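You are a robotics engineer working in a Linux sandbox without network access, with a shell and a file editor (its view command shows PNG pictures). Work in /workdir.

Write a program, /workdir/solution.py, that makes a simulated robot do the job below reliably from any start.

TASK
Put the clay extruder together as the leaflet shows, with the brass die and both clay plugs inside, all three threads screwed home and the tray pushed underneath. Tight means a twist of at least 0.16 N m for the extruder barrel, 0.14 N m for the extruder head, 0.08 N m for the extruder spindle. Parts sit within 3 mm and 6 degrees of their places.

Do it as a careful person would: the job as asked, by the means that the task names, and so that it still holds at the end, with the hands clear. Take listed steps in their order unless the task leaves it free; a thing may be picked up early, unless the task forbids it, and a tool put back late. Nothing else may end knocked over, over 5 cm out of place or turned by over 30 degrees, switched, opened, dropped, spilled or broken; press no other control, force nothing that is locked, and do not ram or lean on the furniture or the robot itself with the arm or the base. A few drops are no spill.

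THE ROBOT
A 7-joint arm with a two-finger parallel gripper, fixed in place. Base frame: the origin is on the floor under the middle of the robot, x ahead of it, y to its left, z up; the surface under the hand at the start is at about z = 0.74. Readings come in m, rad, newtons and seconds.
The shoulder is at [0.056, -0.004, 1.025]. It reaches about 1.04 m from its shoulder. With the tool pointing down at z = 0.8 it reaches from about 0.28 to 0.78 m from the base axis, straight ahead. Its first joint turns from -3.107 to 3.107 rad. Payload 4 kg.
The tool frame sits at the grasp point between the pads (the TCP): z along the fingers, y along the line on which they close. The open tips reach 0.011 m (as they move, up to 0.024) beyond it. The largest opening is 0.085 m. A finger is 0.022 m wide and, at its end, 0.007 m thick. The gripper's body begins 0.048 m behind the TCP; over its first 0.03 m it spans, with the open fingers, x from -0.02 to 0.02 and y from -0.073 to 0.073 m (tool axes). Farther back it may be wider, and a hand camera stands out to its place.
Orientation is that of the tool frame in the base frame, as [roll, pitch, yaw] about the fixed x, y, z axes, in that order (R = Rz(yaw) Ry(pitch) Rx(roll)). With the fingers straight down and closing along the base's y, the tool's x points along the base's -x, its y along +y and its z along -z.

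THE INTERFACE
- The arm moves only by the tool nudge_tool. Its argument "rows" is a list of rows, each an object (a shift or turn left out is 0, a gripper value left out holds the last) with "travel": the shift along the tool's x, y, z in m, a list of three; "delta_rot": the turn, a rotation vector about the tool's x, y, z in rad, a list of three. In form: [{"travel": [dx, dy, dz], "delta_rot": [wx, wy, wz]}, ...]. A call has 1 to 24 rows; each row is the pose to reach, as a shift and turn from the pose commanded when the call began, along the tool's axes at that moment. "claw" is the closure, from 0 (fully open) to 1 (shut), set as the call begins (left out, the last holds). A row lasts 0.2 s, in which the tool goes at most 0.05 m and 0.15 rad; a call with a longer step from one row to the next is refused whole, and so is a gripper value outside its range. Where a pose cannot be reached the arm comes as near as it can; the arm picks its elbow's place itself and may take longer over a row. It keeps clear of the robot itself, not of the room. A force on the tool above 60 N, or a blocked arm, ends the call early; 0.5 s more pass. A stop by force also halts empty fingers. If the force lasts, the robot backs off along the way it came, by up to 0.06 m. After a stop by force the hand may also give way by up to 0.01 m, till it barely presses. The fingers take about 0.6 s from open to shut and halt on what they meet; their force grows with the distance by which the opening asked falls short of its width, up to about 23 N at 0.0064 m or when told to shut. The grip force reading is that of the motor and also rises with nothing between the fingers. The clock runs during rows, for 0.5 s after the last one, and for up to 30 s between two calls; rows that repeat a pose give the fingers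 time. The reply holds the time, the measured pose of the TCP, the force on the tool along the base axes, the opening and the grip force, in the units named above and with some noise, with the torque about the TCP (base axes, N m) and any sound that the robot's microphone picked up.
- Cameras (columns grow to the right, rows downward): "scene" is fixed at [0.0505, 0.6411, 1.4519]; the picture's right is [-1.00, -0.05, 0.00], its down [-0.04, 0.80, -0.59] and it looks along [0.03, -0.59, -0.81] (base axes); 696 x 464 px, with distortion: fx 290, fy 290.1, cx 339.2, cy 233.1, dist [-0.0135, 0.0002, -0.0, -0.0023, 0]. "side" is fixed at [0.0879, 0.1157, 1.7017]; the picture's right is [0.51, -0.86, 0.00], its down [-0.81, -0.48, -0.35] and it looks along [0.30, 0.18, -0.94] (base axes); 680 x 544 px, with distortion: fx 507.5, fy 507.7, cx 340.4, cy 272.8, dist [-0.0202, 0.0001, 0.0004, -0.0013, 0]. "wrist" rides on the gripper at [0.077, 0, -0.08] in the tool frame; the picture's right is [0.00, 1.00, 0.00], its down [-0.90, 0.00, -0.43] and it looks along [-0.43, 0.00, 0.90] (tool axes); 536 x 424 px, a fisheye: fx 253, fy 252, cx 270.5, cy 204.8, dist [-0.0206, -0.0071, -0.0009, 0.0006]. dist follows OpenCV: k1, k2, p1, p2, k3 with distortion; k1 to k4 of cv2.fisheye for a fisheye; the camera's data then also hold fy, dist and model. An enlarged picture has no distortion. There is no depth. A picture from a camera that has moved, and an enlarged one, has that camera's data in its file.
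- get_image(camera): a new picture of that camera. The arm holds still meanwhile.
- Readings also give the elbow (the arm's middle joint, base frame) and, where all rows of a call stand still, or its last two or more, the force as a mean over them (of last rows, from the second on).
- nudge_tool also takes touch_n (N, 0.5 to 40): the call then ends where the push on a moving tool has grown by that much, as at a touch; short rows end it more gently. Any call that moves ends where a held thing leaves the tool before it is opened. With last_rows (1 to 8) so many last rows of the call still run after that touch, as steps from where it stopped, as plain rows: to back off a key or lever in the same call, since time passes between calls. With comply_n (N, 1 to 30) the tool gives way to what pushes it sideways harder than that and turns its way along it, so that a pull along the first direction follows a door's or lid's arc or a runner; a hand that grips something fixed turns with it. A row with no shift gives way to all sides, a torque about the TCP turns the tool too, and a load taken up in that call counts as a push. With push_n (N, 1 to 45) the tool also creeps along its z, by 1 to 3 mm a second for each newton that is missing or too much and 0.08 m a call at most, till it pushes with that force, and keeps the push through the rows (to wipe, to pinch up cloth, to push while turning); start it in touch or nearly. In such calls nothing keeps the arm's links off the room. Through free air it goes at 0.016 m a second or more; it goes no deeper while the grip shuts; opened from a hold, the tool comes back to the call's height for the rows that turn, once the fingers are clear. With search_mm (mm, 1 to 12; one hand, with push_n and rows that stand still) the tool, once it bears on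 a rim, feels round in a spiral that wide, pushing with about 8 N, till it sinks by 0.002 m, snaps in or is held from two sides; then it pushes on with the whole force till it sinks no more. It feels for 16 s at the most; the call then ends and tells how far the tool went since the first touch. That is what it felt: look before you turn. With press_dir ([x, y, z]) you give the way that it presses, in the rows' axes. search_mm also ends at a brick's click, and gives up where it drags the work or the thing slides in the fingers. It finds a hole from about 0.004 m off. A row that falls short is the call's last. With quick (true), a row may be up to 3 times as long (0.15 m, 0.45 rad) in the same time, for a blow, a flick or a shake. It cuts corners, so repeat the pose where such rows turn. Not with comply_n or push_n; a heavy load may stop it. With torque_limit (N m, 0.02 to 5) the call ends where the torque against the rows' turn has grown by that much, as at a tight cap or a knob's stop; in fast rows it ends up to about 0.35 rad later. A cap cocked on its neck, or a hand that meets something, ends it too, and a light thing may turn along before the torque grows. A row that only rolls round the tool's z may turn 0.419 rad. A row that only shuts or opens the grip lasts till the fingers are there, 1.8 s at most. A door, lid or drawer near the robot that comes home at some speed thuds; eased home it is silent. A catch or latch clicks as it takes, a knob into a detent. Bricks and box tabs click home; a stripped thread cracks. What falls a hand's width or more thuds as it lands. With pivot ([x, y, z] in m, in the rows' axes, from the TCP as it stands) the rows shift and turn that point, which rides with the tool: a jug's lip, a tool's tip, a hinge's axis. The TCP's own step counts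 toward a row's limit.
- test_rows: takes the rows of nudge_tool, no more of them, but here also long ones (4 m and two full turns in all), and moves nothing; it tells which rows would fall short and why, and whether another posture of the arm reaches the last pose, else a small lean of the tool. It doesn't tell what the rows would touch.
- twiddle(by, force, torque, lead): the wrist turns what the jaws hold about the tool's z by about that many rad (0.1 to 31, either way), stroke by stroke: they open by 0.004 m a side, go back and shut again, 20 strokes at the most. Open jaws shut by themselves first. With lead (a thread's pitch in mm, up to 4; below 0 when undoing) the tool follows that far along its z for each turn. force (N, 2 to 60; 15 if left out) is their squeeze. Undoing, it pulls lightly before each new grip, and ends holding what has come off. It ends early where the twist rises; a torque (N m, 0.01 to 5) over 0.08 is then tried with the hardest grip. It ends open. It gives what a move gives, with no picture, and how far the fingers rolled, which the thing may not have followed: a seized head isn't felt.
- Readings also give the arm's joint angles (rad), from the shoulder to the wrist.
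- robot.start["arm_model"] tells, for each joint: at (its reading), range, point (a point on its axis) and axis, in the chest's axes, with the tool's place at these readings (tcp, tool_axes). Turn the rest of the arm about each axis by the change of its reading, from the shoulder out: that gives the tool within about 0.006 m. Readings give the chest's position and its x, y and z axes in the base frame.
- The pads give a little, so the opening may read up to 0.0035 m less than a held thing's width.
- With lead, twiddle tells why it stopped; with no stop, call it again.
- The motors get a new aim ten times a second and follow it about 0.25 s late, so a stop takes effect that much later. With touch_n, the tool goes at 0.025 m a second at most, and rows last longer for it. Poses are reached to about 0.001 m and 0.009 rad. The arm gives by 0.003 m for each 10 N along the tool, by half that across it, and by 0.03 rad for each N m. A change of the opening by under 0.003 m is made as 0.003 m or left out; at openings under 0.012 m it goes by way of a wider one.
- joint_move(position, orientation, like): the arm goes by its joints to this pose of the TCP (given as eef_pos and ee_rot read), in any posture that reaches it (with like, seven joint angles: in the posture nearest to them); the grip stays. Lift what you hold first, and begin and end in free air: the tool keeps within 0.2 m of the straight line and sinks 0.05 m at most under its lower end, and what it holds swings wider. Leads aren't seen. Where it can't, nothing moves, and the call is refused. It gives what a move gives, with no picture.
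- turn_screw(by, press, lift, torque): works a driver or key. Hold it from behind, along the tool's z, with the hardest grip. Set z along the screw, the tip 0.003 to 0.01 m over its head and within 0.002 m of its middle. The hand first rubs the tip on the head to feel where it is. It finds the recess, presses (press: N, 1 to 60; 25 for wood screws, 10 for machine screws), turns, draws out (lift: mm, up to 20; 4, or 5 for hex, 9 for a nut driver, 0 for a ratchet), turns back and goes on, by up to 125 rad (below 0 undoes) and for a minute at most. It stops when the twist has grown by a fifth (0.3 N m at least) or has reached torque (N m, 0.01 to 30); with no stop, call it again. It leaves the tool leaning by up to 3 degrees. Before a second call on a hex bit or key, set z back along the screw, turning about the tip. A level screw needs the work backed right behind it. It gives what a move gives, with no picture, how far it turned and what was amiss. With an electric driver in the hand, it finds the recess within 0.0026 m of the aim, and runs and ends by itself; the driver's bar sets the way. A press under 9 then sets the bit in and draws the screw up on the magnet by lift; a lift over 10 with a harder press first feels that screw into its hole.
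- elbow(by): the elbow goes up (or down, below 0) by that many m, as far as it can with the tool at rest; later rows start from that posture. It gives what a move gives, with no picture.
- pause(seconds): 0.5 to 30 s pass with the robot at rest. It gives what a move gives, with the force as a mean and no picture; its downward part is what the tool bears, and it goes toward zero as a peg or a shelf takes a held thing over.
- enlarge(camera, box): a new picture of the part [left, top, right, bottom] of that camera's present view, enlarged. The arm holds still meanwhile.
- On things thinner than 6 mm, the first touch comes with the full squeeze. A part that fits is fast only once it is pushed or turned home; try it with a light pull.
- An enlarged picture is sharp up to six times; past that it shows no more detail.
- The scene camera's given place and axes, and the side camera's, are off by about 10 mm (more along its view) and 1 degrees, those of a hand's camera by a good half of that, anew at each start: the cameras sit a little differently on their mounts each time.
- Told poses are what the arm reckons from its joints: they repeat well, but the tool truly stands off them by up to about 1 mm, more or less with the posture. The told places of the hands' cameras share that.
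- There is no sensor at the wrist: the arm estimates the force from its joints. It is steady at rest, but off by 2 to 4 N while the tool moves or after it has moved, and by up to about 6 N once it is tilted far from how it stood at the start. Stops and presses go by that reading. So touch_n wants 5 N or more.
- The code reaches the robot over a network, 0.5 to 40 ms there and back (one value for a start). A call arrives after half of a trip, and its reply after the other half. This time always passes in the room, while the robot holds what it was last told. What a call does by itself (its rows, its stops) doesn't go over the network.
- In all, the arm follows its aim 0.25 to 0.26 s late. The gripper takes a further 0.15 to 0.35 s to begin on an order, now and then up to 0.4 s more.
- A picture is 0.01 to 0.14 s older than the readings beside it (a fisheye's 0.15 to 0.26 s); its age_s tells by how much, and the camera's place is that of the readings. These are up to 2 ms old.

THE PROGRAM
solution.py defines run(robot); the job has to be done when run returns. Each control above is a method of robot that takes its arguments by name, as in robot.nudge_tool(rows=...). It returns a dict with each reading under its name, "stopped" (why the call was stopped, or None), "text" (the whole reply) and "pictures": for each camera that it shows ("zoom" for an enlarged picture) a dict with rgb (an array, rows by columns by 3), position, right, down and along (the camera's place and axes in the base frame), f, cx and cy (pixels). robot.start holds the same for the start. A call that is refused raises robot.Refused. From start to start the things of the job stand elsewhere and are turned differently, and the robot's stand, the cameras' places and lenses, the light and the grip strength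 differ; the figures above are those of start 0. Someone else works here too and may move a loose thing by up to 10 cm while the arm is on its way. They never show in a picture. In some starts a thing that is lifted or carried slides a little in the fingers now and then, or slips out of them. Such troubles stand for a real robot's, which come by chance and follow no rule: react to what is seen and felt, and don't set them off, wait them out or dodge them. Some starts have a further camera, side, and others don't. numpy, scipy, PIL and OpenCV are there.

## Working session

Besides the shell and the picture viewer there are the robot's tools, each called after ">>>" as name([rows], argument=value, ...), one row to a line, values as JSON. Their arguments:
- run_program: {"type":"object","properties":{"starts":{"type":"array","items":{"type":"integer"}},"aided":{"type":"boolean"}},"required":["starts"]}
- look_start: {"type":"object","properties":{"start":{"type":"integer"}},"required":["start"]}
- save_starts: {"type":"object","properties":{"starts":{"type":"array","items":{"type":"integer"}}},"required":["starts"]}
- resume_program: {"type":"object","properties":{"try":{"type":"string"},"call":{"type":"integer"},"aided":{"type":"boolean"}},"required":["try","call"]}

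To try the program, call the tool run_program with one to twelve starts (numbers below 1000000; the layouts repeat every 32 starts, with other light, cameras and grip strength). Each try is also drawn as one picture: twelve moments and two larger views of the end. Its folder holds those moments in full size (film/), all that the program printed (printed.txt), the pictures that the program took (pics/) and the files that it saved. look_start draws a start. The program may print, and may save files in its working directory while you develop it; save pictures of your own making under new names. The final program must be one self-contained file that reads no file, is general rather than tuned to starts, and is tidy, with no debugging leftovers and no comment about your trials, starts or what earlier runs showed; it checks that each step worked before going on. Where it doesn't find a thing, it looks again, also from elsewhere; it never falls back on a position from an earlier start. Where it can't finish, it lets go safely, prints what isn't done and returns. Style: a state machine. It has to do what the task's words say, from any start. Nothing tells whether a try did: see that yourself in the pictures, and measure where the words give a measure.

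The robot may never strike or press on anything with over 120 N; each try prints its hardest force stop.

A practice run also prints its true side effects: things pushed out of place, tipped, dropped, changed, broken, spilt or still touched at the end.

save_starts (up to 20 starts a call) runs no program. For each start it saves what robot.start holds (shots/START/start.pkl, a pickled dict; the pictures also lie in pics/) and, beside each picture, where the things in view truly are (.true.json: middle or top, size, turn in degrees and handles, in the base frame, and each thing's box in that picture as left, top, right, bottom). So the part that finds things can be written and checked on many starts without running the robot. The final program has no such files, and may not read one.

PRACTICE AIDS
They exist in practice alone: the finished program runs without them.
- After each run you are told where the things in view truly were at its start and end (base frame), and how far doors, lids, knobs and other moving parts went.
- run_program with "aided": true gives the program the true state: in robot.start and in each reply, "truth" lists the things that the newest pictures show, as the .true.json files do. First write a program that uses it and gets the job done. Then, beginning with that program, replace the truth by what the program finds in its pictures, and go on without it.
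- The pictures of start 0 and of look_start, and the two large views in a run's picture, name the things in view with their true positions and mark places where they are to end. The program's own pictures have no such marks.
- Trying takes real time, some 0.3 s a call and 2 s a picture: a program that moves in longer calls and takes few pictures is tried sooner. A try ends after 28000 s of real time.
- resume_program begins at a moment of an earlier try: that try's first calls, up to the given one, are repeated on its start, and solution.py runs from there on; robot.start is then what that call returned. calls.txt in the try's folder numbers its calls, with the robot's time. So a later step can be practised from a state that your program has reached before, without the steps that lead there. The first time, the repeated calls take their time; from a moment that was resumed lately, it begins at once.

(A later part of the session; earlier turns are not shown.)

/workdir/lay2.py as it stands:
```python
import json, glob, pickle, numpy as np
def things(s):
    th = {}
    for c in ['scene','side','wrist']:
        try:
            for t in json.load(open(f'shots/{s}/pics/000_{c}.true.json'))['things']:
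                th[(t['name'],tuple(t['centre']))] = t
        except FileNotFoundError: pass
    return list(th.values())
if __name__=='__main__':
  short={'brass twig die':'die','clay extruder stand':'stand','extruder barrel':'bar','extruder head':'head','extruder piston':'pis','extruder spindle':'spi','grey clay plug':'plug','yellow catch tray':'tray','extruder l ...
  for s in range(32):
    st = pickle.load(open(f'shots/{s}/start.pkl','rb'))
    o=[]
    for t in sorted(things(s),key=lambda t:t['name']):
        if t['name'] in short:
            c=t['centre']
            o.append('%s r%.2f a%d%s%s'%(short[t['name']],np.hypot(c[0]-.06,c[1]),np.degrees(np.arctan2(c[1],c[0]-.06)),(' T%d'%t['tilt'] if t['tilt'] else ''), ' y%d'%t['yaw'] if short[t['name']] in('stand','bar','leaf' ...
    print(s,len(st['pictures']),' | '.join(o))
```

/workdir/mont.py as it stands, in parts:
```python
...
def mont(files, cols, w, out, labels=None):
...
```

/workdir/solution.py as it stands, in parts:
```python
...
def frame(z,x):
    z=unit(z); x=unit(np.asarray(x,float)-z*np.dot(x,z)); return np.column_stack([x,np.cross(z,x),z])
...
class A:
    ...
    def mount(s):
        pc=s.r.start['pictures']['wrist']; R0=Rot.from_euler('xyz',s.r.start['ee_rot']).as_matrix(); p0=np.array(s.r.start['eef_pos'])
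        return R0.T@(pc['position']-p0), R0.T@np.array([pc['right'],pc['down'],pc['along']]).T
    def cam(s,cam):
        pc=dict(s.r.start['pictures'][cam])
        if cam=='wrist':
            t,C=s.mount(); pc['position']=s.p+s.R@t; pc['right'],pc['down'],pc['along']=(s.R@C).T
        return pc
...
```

```bash
cd /workdir; mkdir -p src
cat > src/10_head.py <<'EOF'
"""Assembles the clay extruder: die, barrel, two plugs, piston, head, spindle, tray."""
from dataclasses import dataclass, field, replace

import cv2
import numpy as np
from scipy import ndimage
from scipy.spatial.transform import Rotation

MM = 1e-3
DEG = np.pi / 180
UP = np.array([0.0, 0.0, 1.0])
TABLE_Z = 0.74


class Setback(Exception):
    """A step did not work; the state machine decides what to do about it."""


# ---------------------------------------------------------------- geometry

def unit(v):
    v = np.asarray(v, float)
    return v / (np.linalg.norm(v, axis=-1, keepdims=True) + 1e-12)


def heading(angle):
    return np.array([np.cos(angle), np.sin(angle), 0.0])


def bearing(v):
    return np.arctan2(v[1], v[0])


def wrap(angle):
    return (angle + np.pi) % (2 * np.pi) - np.pi


def angle_between(a, b):
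    return np.arccos(np.clip(unit(a) @ unit(b), -1, 1))


def turn(rotvec):
    return cv2.Rodrigues(np.asarray(rotvec, float))[0]


def rotvec(matrix):
    return Rotation.from_matrix(matrix).as_rotvec()


def swing(a, b):
    """The shortest rotation that takes direction a to direction b."""
    return turn(unit(np.cross(a, b)) * angle_between(a, b))


@dataclass(frozen=True, eq=False)
class Pose:
    p: np.ndarray
    R: np.ndarray = field(default_factory=lambda: np.eye(3))

    @staticmethod
    def of(p, z, x):
        """The pose at p with the given z axis and its x axis nearest to x."""
        z = unit(z)
        x = unit(x - z * (x @ z))
        return Pose(np.asarray(p, float), np.column_stack([x, np.cross(z, x), z]))

    x = property(lambda self: self.R[:, 0])
    y = property(lambda self: self.R[:, 1])
    z = property(lambda self: self.R[:, 2])

    def __matmul__(self, other):
        return Pose(self.p + self.R @ other.p, self.R @ other.R)

    def inverse(self):
        return Pose(-self.R.T @ self.p, self.R.T)

    def outer(self, points):
        return np.asarray(points) @ self.R.T + self.p

    def inner(self, points):
        return (np.asarray(points) - self.p) @ self.R

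    def shifted(self, shift):
        return Pose(self.p + shift, self.R)

    def at_height(self, z):
        return Pose(np.array([self.p[0], self.p[1], z]), self.R)

    def toward(self, other, share):
        return Pose(self.p + share * (other.p - self.p),
                    self.R @ turn(share * rotvec(self.R.T @ other.R)))
EOF
cat > src/20_arm.py <<'EOF'


# ---------------------------------------------------------------- the arm

class Kinematics:
    """Reach and joint limits of the arm with its elbow up."""

    def __init__(self, start):
        model = start["arm_model"]
        chest = Pose(np.array(start["chest position"]), np.array(start["chest axes"]).T)
        self.at = np.array(model["at"])
        self.low, self.high = np.array(model["range"]).T
        self.points = chest.outer(model["point"])
        self.axes = unit(np.array(model["axis"]) @ chest.R.T)
        axes = np.array(model["tool_axes"]) @ chest.R.T
        self.tool = Pose.of(chest.outer(model["tcp"]), axes[2], axes[0])
        self.base = self.points[0] * [1, 1, 0]

    def forward(self, joints):
        """The tool's pose, and a point and the axis of each joint."""
        link, points, axes = Pose(np.zeros(3)), [], []
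        for point, axis, change in zip(self.points, self.axes, joints - self.at):
            points.append(link.outer(point))
            axes.append(link.R @ axis)
            R = turn(axis * change)
            link = link @ Pose(point - R @ point, R)
        return link @ self.tool, np.array(points), np.array(axes)

    def solve(self, pose):
        """Joint angles for the pose, or None where it is out of reach."""
        wrist = pose.p - 0.3 * pose.z - self.base
        joints = np.array([bearing(wrist), 0.7, 0.0, 1.3, 0.0, 1.1, 0.0])
        joints[6] = wrap(joints[0] - bearing(swing(pose.z, -UP) @ pose.x)) * self.roll_sign()
        free = [0, 1, 3, 4, 5, 6]
        for _ in range(40):
            now, points, axes = self.forward(joints)
            error = np.r_[pose.p - now.p, 0.3 * rotvec(pose.R @ now.R.T)]
            if np.linalg.norm(error) < 0.3 * MM:
                joints[6] = wrap(joints[6])
                return joints
            J = np.hstack([np.cross(axes, now.p - points), 0.3 * axes])[free].T
            step = np.linalg.solve(J.T @ J + 2e-4 * np.eye(6), J.T @ error)
            joints[free] += step * min(1.0, 0.5 / np.abs(step).max())
            joints[3] = max(joints[3], 0.05)
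        return None

    def roll_sign(self):
        return -np.sign(self.forward(np.array([0, 0.7, 0, 1.3, 0, 1.1, 0]))[2][6, 2])

    def slack(self, joints):
        """How far the joints are from their ends and from a straight elbow or wrist."""
        if joints is None:
            return -1.0
        return min((joints - self.low).min(), (self.high - joints).min(),
                   joints[3] - 0.15, joints[5] - 0.15)


class Arm:
    """Moves the tool and keeps the latest readings."""
    OPENING = 0.0853

    def __init__(self, robot):
        self.robot = robot
        self.kinematics = Kinematics(robot.start)
        self.read(robot.start)

    def read(self, reply):
        self.pose = Pose(np.array(reply["eef_pos"]),
                         Rotation.from_euler("xyz", reply["ee_rot"]).as_matrix())
        self.joints = np.array(reply["joint angles"])
        self.force = np.array(reply["ft_force"])
        self.width = reply["width"]
        self.squeeze = reply["gripper_force"]
        self.stopped = reply["stopped"]
        self.text = reply["text"]

    def call(self, control, **arguments):
        self.read(getattr(self.robot, control)(**arguments))

    def follow(self, poses, **options):
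        """Runs through the poses, one a row. Returns why it was stopped, or None."""
        for first in range(0, len(poses), 24):
            back = self.pose.inverse()
            steps = [back @ pose for pose in poses[first:first + 24]]
            rows = [{"travel": s.p.tolist(), "delta_rot": rotvec(s.R).tolist()} for s in steps]
            self.call("nudge_tool", rows=rows, **options)
            if self.stopped:
                break
        return self.stopped

    @staticmethod
    def line(start, goal, step=0.035, twist=0.12):
        rows = int(max(np.linalg.norm(goal.p - start.p) / step,
                       np.linalg.norm(rotvec(start.R.T @ goal.R)) / twist)) + 1
        return [start.toward(goal, (k + 1) / rows) for k in range(rows)]

    def move(self, goal, step=0.035, **options):
        return self.follow(self.line(self.pose, goal, step) + [goal], **options)

    def settle(self, goal, within=0.35 * MM):
        """Works the joints' dead band out of the pose."""
        for attempt in range(6):
            miss = goal.p - self.pose.p
            if np.linalg.norm(miss[:2]) < within and abs(miss[2]) < 2 * within:
                return
            self.follow([goal if attempt == 0 else self.pose.toward(goal, 0.7)] * 2)

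    def crossing(self, start, goal):
        """Poses from start to goal: round the base, turning as the joints allow."""
        kinematics = self.kinematics
        end = kinematics.solve(goal)
        if end is None:
            raise Setback("a pose is out of reach")
        a, b = start.p - kinematics.base, goal.p - kinematics.base
        first = rotvec(kinematics.forward(self.joints)[0].R.T @ start.R)
        poses = []
        for s in np.linspace(0, 1, 13)[1:]:
            reach = (1 - s) * np.hypot(*a[:2]) + s * np.hypot(*b[:2])
            p = reach * heading(bearing(a) + s * wrap(bearing(b) - bearing(a)))
            R = kinematics.forward(self.joints + s * (end - self.joints))[0].R
            poses.append(Pose(kinematics.base + p + UP * (a[2] + s * (b[2] - a[2])),
                              R @ turn((1 - s) * first)))
        return [start] + poses[:-1] + [goal]

    def sweep(self, waypoints, step=0.04, twist=0.13):
        """Runs through the waypoints at an even speed."""
        cost = [max(np.linalg.norm(b.p - a.p) / step, np.linalg.norm(rotvec(a.R.T @ b.R)) / twist)
                for a, b in zip(waypoints, waypoints[1:])]
        marks = np.r_[0, np.cumsum(np.array(cost) + 1e-6)]
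        poses = []
        for mark in np.linspace(0, marks[-1], int(marks[-1]) + 2)[1:-1]:
            k = np.searchsorted(marks, mark) - 1
            poses.append(waypoints[k].toward(waypoints[k + 1], (mark - marks[k]) / cost[k]))
        return self.follow(poses + [waypoints[-1]] * 2)

    def elbow_up(self):
        if abs(self.joints[2]) > 0.2:
            self.call("elbow", by=0.3)

    def set_opening(self, width):
        claw = float(np.clip(1 - width / self.OPENING, 0, 1))
        self.call("nudge_tool", rows=[{"travel": [0, 0, 0]}] * 2, claw=claw)
EOF
cat > dev/proxy.py <<'EOF'


# ======================= development only =======================
import pickle, time, traceback
np.set_printoptions(precision=4, suppress=True, linewidth=200)
_log = open('log.txt', 'w')
def log(*a):
    print(*a, file=_log, flush=True)
class Proxy:
    def __init__(s, robot):
        s._r = robot; s.start = robot.start; s.Refused = robot.Refused; s.n = 0; s.shots = []; s.state = robot.start; s.truth = {}; s.tag = ''
        s._truth(robot.start)
    def _truth(s, r):
        for n in set(t['name'] for t in r.get('truth') or []):
            s.truth[n] = [t for t in r['truth'] if t['name'] == n]
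    def T(s, n, i=0):
        return [t for k, v in s.truth.items() if n in k for t in v][i]
    def __getattr__(s, name):
        def f(**kw):
            try: r = getattr(s._r, name)(**kw)
            except s.Refused as e:
                log('REFUSED', name, e); raise
            s.n += 1; s._truth(r)
            opt = {k: (round(v, 3) if isinstance(v, float) else v) for k, v in kw.items() if k not in ('rows', 'like', 'position', 'orientation')}
            if 'eef_pos' in r:
                s.state = r
                known = ('time_s', 'eef_pos', 'ee_rot', 'ft_force', 'moment', 'width', 'gripper_force', 'joint angles', 'elbow', 'chest', 'joints allow')
                extra = [l for l in r['text'].split('\n') if not l.startswith(known)]
                log('#%d %.1f %s' % (s.n, r['time_s'], name[:5]), len(kw.get('rows', [])), opt or '', np.round(np.array(r['eef_pos']) * 1000, 1), 'F', r['ft_force'], 'M', r['moment'], 'w%.1f g%.0f' % (r['width'] * 1000, r['gripper_force']), 'q', np.round(r['joint angles'], 2), ' | '.join(extra))
            elif r.get('pictures'):
                for k, pc in r['pictures'].items():
                    pc = dict(pc); pc['jpg'] = cv2.imencode('.jpg', pc.pop('rgb')[:, :, ::-1], [cv2.IMWRITE_JPEG_QUALITY, 97, cv2.IMWRITE_JPEG_SAMPLING_FACTOR, cv2.IMWRITE_JPEG_SAMPLING_FACTOR_444])[1].tobytes()
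                    s.shots.append(dict(n=s.n, tag=s.tag, kind=k, pic=pc, opt=opt, truth=r.get('truth'), state={k: v for k, v in s.state.items() if k not in ('pictures', 'truth')}))
                log('#%d pic %d' % (s.n, len(s.shots) - 1), s.tag, opt)
            else: log('#%d' % s.n, name, r['text'])
            return r
        return f
    def save(s):
        st = dict(s.start); st['pictures'] = {k: {a: b for a, b in v.items() if a != 'rgb'} for k, v in st.get('pictures', {}).items()}
        pickle.dump(dict(start=st, shots=s.shots), open('shots.pkl', 'wb'))
def run(robot):
    px = Proxy(robot)
    try: experiment(px)
    except Exception:
        log(traceback.format_exc()); print(traceback.format_exc()[-600:])
    finally: px.save()
EOF
cat > src/30_cam.py <<'EOF'


# ---------------------------------------------------------------- the hand's camera

def picture_pose(picture):
    return Pose.of(picture["position"], np.array(picture["along"]), np.array(picture["right"]))


def project(lens, points):
    """Pixels of points that are given in the camera's frame."""
    x, y, z = np.moveaxis(np.asarray(points), -1, 0)
    if lens.get("model") == "fisheye":
        radius = np.hypot(x, y) + 1e-12
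        theta = np.arctan2(radius, z)
        scale = theta * np.polyval([*lens["dist"][::-1], 1], theta ** 2) / radius
    else:
        scale = 1 / np.maximum(z, 1e-6)
    return np.stack([lens["cx"] + lens["f"] * scale * x,
                     lens["cy"] + lens.get("fy", lens["f"]) * scale * y], -1)


class Camera:
    """The wrist camera. Its mount is the camera's pose in the tool's frame."""

    def __init__(self, arm):
        self.arm = arm
        self.lens = arm.robot.get_image(camera="wrist")["pictures"]["wrist"]
        self.told_mount = arm.pose.inverse() @ picture_pose(self.lens)
        self.mount = self.told_mount

    def wide(self):
        return View(self, self.arm.robot.get_image(camera="wrist")["pictures"]["wrist"])

    def close_up(self, point, size):
        """An enlarged picture of a region of that size round the point."""
        seen = (self.arm.pose @ self.mount).inner(point)
        height, width = self.lens["rgb"].shape[:2]
        half = np.clip(size / 2 * self.lens["f"] / np.linalg.norm(seen), 40, height / 2 - 1)
        u, v = np.clip(project(self.lens, seen), half, [width - half, height - half])
        box = [int(u - half), int(v - half), int(u + half), int(v + half)]
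        return View(self, self.arm.robot.enlarge(camera="wrist", box=box)["pictures"]["zoom"])


class View:
    """A picture with the pose of the tool that took it."""

    def __init__(self, camera, picture):
        self.camera = camera
        self.lens = picture
        self.rgb = picture["rgb"]
        self.told = picture_pose(picture)
        self.tool = camera.arm.pose
        self.opening = camera.arm.width
EOF
cat > build.sh <<'EOF'
#!/bin/bash
# build.sh [experiment]: without argument the final program
cd /workdir
if [ -z "$1" ]; then cat src/*.py > solution.py; else cat src/*.py | sed 's/^def run(robot):/def real_run(robot):/' > solution.py; cat dev/proxy.py dev/$1.py >> solution.py; fi
cat src/*.py > lib.py
python3 -m py_compile solution.py
EOF
chmod +x build.sh
cat > dev/e3.py <<'EOF'
def lookpose(cam,X,az,tilt,dist,ang=22*DEG):
    # tool x toward az; tool leaned by tilt about its y; X seen at angle ang from the tool's z
    P=Pose.of(np.zeros(3),-UP,heading(az)); P=P@Pose(np.zeros(3),turn([0,-tilt,0]))
    local=cam.mount.p+dist*np.array([-np.sin(ang),0,np.cos(ang)])
    return Pose(X-P.R@local,P.R)
def experiment(px):
    arm=Arm(px); cam=Camera(arm)
    arm.elbow_up()
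    K=arm.kinematics
    def go(P,safe=0.93):
        q=K.solve(P); log('want',None if q is None else np.round(q,2),K.slack(q))
        if K.slack(q)<0.05: return False
        h=max(safe,min(arm.pose.p[2],P.p[2]))
        a=arm.pose.at_height(max(h,arm.pose.p[2])); b=P.at_height(max(h,P.p[2]))
        arm.sweep([arm.pose]+arm.crossing(a,b)+[P]); return True
    S=np.array(px.T('stand')['centre']); az=bearing(S-K.base)
    px.tag='survey'
    for d in (-35,0,35):
        if go(lookpose(cam,K.base+0.56*heading(az+d*DEG)+UP*0.74,az+d*DEG,-0*DEG,0.40,12*DEG)): cam.wide()
    for n,i,size in (('stand',0,.2),('brass',0,.075),('plug',0,.075),('piston',0,.075),('barrel',0,.13),('head',0,.09),('spindle',0,.11),('tray',0,.15)):
        px.tag=n; X=np.array(px.T(n,i)['centre']); az=bearing(X-K.base)
        for k,(d,t) in enumerate(((-150,0),(-150,35),(-75,0),(-90,40),(0,0),(90,25),(150,0))):
            if n!='stand' and k in(2,6): continue
            if go(lookpose(cam,X,az+d*DEG,t*DEG,0.2 if n!='stand' else 0.22)):
                cam.close_up(X,size)
                if n=='stand': cam.close_up(X+UP*0.03,0.07)
EOF
./build.sh e3; python3 - <<'EOF'
import pickle, numpy as np, time
from lib import *
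st=pickle.load(open('shots/0/start.pkl','rb')); K=Kinematics(st)
print(K.roll_sign(),K.base,K.forward(K.at)[0].p)
for s in (1,2,14):
    s2=pickle.load(open(f'shots/{s}/start.pkl','rb')); print(K.forward(np.array(s2['joint angles']))[0].p, s2['eef_pos'], s2['arm_model']['point'][0], s2['chest position'])
t=time.time()
for yaw in (0,1,2,3,-2):
    print(np.round(K.solve(Pose.of([.45,.4,.8],-UP,heading(yaw))),2))
print(time.time()-t)
for r in (.7,.75,.78,.8,.82):
    print(r,K.solve(Pose.of([r+.06,0,.77],-UP,heading(0))))
EOF
```

```text
-1.0 [0.06   0.0001 0.    ] [0.4568 0.0473 1.097 ]
[0.28682257 0.35999204 1.05718118] [0.2865, 0.3598, 1.057] [0.06, 0.0, -0.1284] [-0.0001, -0.0001, 1.0247]
[0.20889292 0.4673206  0.99944803] [0.2092, 0.4671, 0.9995] [0.06, 0.0, -0.1284] [-0.0001, -0.0, 1.0249]
[-0.02279263  0.37470946  1.08372592] [-0.0223, 0.3753, 1.0837] [0.06, 0.0, -0.1284] [-0.0001, -0.0, 1.0248]
[ 0.8   0.84  0.    1.41 -0.    0.89 -0.8 ]
[ 0.8   0.84  0.    1.41 -0.    0.89  0.2 ]
[ 0.8   0.84  0.    1.41 -0.    0.89  1.2 ]
[ 0.8   0.84  0.    1.41 -0.    0.89  2.2 ]
[ 0.8   0.84  0.    1.41 -0.    0.89 -2.8 ]
0.005220174789428711
0.7 [-2.05964225e-03  1.23379867e+00  0.00000000e+00  6.09074834e-01
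  2.86301119e-05  1.29860202e+00  1.94815868e-03]
0.75 None
0.78 None
0.8 None
0.82 None
```

>>> run_program(starts=[0], aided=true)

```text
start 0: the program ran to its end; ended at 197 s after 103 calls; force stops 0; side effects: none; picture: runs/006_start0/film.png
truly, at the start (base frame, m): clay extruder stand middle [0.429, 0.398, 0.772], turned -47.0 degrees; brass twig die middle [0.156, 0.526, 0.759], turned 173.0 degrees; grey clay plug middle [0.172, 0.364, 0.751], turned 15.0 degrees; grey clay plug middle [0.188, 0.578, 0.763], turned 137.0 degrees; extruder piston middle [0.336, 0.469, 0.752], turned 149.0 degrees; yellow catch tray middle [0.647, 0.168, 0.762], turned -48.0 degrees; extruder barrel middle [0.311, 0.24, 0.766], turned 157.0 degrees; extruder head middle [0.533, 0.095, 0.765], turned -53.0 degrees; extruder spindle middle [0.53, 0.237, 0.785], turned -48.0 degrees; extruder ware board middle [0.577, 0.185, 0.761], turned -48.0 degrees
truly, at the end (base frame, m): clay extruder stand middle [0.429, 0.398, 0.772], turned -47.0 degrees; brass twig die middle [0.156, 0.526, 0.759], turned 173.0 degrees; grey clay plug middle [0.172, 0.364, 0.751], turned 15.0 degrees; grey clay plug middle [0.188, 0.578, 0.763], turned 137.0 degrees; extruder piston middle [0.336, 0.469, 0.752], turned 149.0 degrees; yellow catch tray middle [0.647, 0.168, 0.762], turned -48.0 degrees; extruder barrel middle [0.311, 0.24, 0.766], turned 157.0 degrees; extruder head middle [0.533, 0.095, 0.765], turned -53.0 degrees; extruder spindle middle [0.53, 0.237, 0.785], turned -48.0 degrees; extruder ware board middle [0.577, 0.185, 0.761], turned -48.0 degrees; extruder leaflet middle [0.652, 0.612, 0.873], turned -41.0 degrees
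```

```bash
cd /workdir; d=$(ls -d runs/* | tail -1); grep -v pic $d/log.txt | sed 's/F \[.*g[0-9]* //' | cut -c1-170 | head -60
```

```text
#2 3.2 elbow 0 {'by': 0.3} [ 456.5   47.6 1097.2] q [-0.08  0.22 -0.25  1.45  0.05  1.48  2.97] out of reach, approached as far as the arm can: row 1
want [ 0.21  0.64  0.    0.93 -0.    1.57  0.  ] 0.47437677141510903
#3 8.5 nudge 24  [ 614.1  118.4 1050.7] q [ 0.35  0.64  0.3   0.95 -0.18  1.57  0.11] 
want [ 0.82  0.64  0.    0.93 -0.    1.57  0.  ] 0.4743767714151097
#5 11.1 nudge 10  [ 443.9  414.8 1051.9] q [ 0.88  0.64  0.14  0.93 -0.09  1.58  0.06] 
want [ 1.43  0.64  0.    0.93 -0.    1.57  0.  ] 0.4743767714151077
#7 13.8 nudge 10  [ 138.7  561.  1052.6] q [ 1.42  0.64 -0.01  0.93  0.    1.57 -0.01] 
want [ 0.82  0.67  0.    1.4  -0.    1.08 -2.61] 0.4425003478275995
#9 19.1 nudge 24  [418.2 405.5 935.4] q [ 1.22  0.69  0.68  1.35 -0.44  1.25 -2.15] 
#10 20.2 nudge 3  [426.2 392.7 896.1] q [ 1.22  0.75  0.73  1.41 -0.51  1.18 -2.23] 
want [ 0.45  0.48  0.    2.16 -1.38  0.47 -0.99] 0.32474623432262173
#13 22.8 nudge 9  [411.1 324.2 871.3] q [ 0.48  0.48  0.04  2.16 -1.39  0.49 -0.97] 
want [ 0.81  0.68  0.    1.37 -0.    1.09 -1.3 ] 0.9383434084136052
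#16 26.6 nudge 16  [434.4 395.9 896.1] q [ 0.96  0.69  0.27  1.38 -0.2   1.1  -1.15] 
want [ 0.34  0.96  0.    1.17 -0.61  1.42 -0.86] 0.6227657636337556
#19 29.1 nudge 10  [490.2 339.9 863.9] q [ 0.39  0.96  0.1   1.17 -0.69  1.45 -0.82] 
want [ 0.82  0.69  0.    1.35 -0.    1.1   0.  ] 0.9444618848232984
#22 33.1 nudge 17  [432.9 401.5 896.5] q [ 0.8   0.69 -0.03  1.35  0.02  1.1  -0.01] 
want [1.15 0.8  0.   1.29 0.44 1.24 1.06] 0.8050572086593712
#25 36.9 nudge 16  [387.2 437.7 882.9] q [ 1.05  0.82 -0.2   1.27  0.57  1.3   0.96] 
want [ 0.83  0.67  0.    1.39 -0.    1.08  2.61] 0.43990910375898373
#28 39.8 nudge 12  [424.1 396.9 896.4] q [ 0.49  0.76 -0.63  1.38  0.47  1.14  2.26] 
want [ 1.39  0.7   0.    1.44 -0.    1.   -2.62] 0.43552980364094296
#31 45.1 nudge 24  [260.4 496.9 930.1] q [ 1.24  0.65  0.08  1.31 -0.04  1.22 -0.68] 
#32 48.9 nudge 16  [155.  528.1 864.6] q [ 1.66  0.73  0.47  1.46 -0.36  1.03 -2.34] 
want [ 1.04  0.54  0.    2.16 -1.55  0.45 -0.83] 0.30345400640165066
#34 51.7 nudge 10  [174.9 470.2 846.9] q [ 1.01  0.54 -0.05  2.16 -1.52  0.43 -0.85] 
want [ 0.93  0.96  0.    1.26 -0.63  1.34 -0.83] 0.7024389988770001
#36 55.3 nudge 15  [221.2 513.4 842.1] q [ 1.    0.96  0.14  1.26 -0.74  1.39 -0.76] 
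want [ 1.39  0.7   0.    1.46 -0.    0.99  0.  ] 0.837086109558664
#38 59.5 nudge 18  [157.1 524.  864.5] q [ 1.4   0.7   0.02  1.45 -0.01  0.99  0.02] 
want [1.7  0.81 0.   1.37 0.46 1.15 1.03] 0.893161518361407
#40 63.4 nudge 17  [113.5 534.1 855.9] q [ 1.62  0.82 -0.16  1.36  0.56  1.19  0.95] 
want [ 1.27  0.44  0.    2.   -0.    0.7  -2.62] 0.4352430505063247
#42 68.8 nudge 24  [159.2 422.4 931.1] q [ 1.68  0.46  0.36  1.68 -0.02  1.08 -1.25] 
#43 72.1 nudge 14  [170.9 364.9 856.4] q [ 1.64  0.47  0.5   2.01 -0.33  0.74 -2.28] 
want [ 0.68  0.44  0.    2.6  -1.89  0.57 -0.17] -0.0693188531244795
want [ 0.66  0.75  0.    1.8  -0.62  1.13 -0.53] 0.7336423311607658
#45 75.8 nudge 16  [235.3 344.5 833.2] q [ 0.77  0.76  0.16  1.8  -0.71  1.19 -0.44] 
want [ 1.27  0.43  0.    2.01 -0.    0.7   0.01] 0.5202220436355387
#47 80.1 nudge 19  [172.1 361.8 857.3] q [ 1.22  0.44 -0.06  2.    0.04  0.71 -0.04] 
want [1.7  0.57 0.   1.92 0.51 0.91 0.78] 0.6148057482792721
#49 84.3 nudge 18  [131.4 376.7 847.9] q [ 1.52  0.6  -0.26  1.91  0.66  0.99  0.63] 
want [ 1.04  0.73  0.    1.41 -0.    1.   -2.62] 0.4355416053891923
#51 89.6 nudge 24  [250.5 447.4 930.1] q [ 1.45  0.6   0.3   1.45  0.    1.21 -1.2 ] 
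#52 93.9 nudge 15  [336.2 471.2 857.8] q [ 1.36  0.78  0.59  1.42 -0.46  1.08 -2.27] 
want [ 0.7   0.57  0.    2.14 -1.57  0.45 -0.82] 0.2996103283806174
#54 96.8 nudge 11  [334.8 410.1 840.4] q [ 0.84  0.57  0.19  2.15 -1.6   0.55 -0.81] 
want [ 0.58  0.99  0.    1.22 -0.63  1.34 -0.84] 0.6973873618119402
#56 100.4 nudge 15  [392.4 434.7 834.9] q [ 0.7   0.99  0.24  1.22 -0.8   1.44 -0.74] 
want [ 1.04  0.72  0.    1.43 -0.    0.99  0.  ] 0.83994918903532
#58 104.7 nudge 19  [335.3 466.4 857.3] q [ 1.12  0.72  0.15  1.44 -0.12  0.99  0.09] 
want [1.34 0.84 0.   1.33 0.46 1.15 1.04] 0.8895555144988643
#60 108.8 nudge 18  [299.2 492.  848.3] q [ 1.32  0.84 -0.05  1.33  0.49  1.16  1.02] 
want [ 0.76  0.35  0.    2.08 -0.    0.71 -2.62] 0.4351500791135461
#62 114.9 nudge 24  [323.  327.2 929.2] q [ 1.41  0.46  0.6   1.74 -0.12  1.05 -1.03] 
#63 118.4 nudge 15  [311.4 242.  871.5] q [ 1.44  0.46  0.92  2.1  -0.51  0.82 -2.06] 
want [ 0.07  0.35  0.    2.66 -1.74  0.58 -0.22] -0.13412244626638437
want [ 0.11  0.69  0.    1.89 -0.6   1.12 -0.49] 0.6444785902593066
#65 122.0 nudge 15  [355.8 191.7 848.8] q [ 0.46  0.73  0.52  1.9  -0.83  1.32 -0.24] 
```

```bash
cd /workdir; cat > data.py <<'EOF'
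import pickle, cv2, numpy as np, types
from lib import *
np.set_printoptions(precision=4, suppress=True, linewidth=200)
def load(run):
    D=pickle.load(open(f'runs/{run}/shots.pkl','rb'))
    cam=types.SimpleNamespace(); views=[]
    for s in D['shots']:
        pc=dict(s['pic']); pc['rgb']=cv2.imdecode(np.frombuffer(pc['jpg'],np.uint8),1)[:,:,::-1].copy()
        st=s['state']
        cam.arm=types.SimpleNamespace(pose=Pose(np.array(st['eef_pos']),Rotation.from_euler('xyz',st['ee_rot']).as_matrix()),width=st['width'])
        if not hasattr(cam,'lens'):
            cam.lens=pc; cam.told_mount=cam.mount=cam.arm.pose.inverse()@picture_pose(pc)
        v=View(cam,pc); v.tag=s['tag']; v.truth=s['truth']; v.n=s['n']; v.i=len(views); v.kind=s['kind']; v.opt=s.get('opt',{}); views.append(v)
    return D['start'],cam,views
def truth(start,views,name):
    for tr in [start.get('truth')]+[v.truth for v in views]:
        l=[t for t in tr or [] if name in t['name']]
        if l: return l
EOF
python3 - <<'EOF'
from data import *; from mont import mont
st,cam,V=load('006_start0')
print([(v.i,v.tag) for v in V])
sel=[2,6,7,10,11,19,20,24,28,29,32,36,37,41,45,46]
mont([V[i].rgb[:,:,::-1].copy() for i in sel],4,450,'v/a.png',[f'{i} {V[i].tag}' for i in sel])
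EOF
```

```text
[(0, ''), (1, 'survey'), (2, 'survey'), (3, 'survey'), (4, 'stand'), (5, 'stand'), (6, 'stand'), (7, 'stand'), (8, 'stand'), (9, 'stand'), (10, 'stand'), (11, 'stand'), (12, 'stand'), (13, 'stand'), (14, 'stand'), (15, 'stand'), (16, 'stand'), (17, 'stand'), (18, 'brass'), (19, 'brass'), (20, 'brass'), (21, 'brass'), (22, 'brass'), (23, 'plug'), (24, 'plug'), (25, 'plug'), (26, 'plug'), (27, 'piston'), (28, 'piston'), (29, 'piston'), (30, 'piston'), (31, 'piston'), (32, 'barrel'), (33, 'barrel'), (34, 'barrel'), (35, 'barrel'), (36, 'head'), (37, 'head'), (38, 'head'), (39, 'head'), (40, 'head'), (41, 'spindle'), (42, 'spindle'), (43, 'spindle'), (44, 'spindle'), (45, 'spindle'), (46, 'tray'), (47, 'tray'), (48, 'tray'), (49, 'tray'), (50, 'tray')]
```

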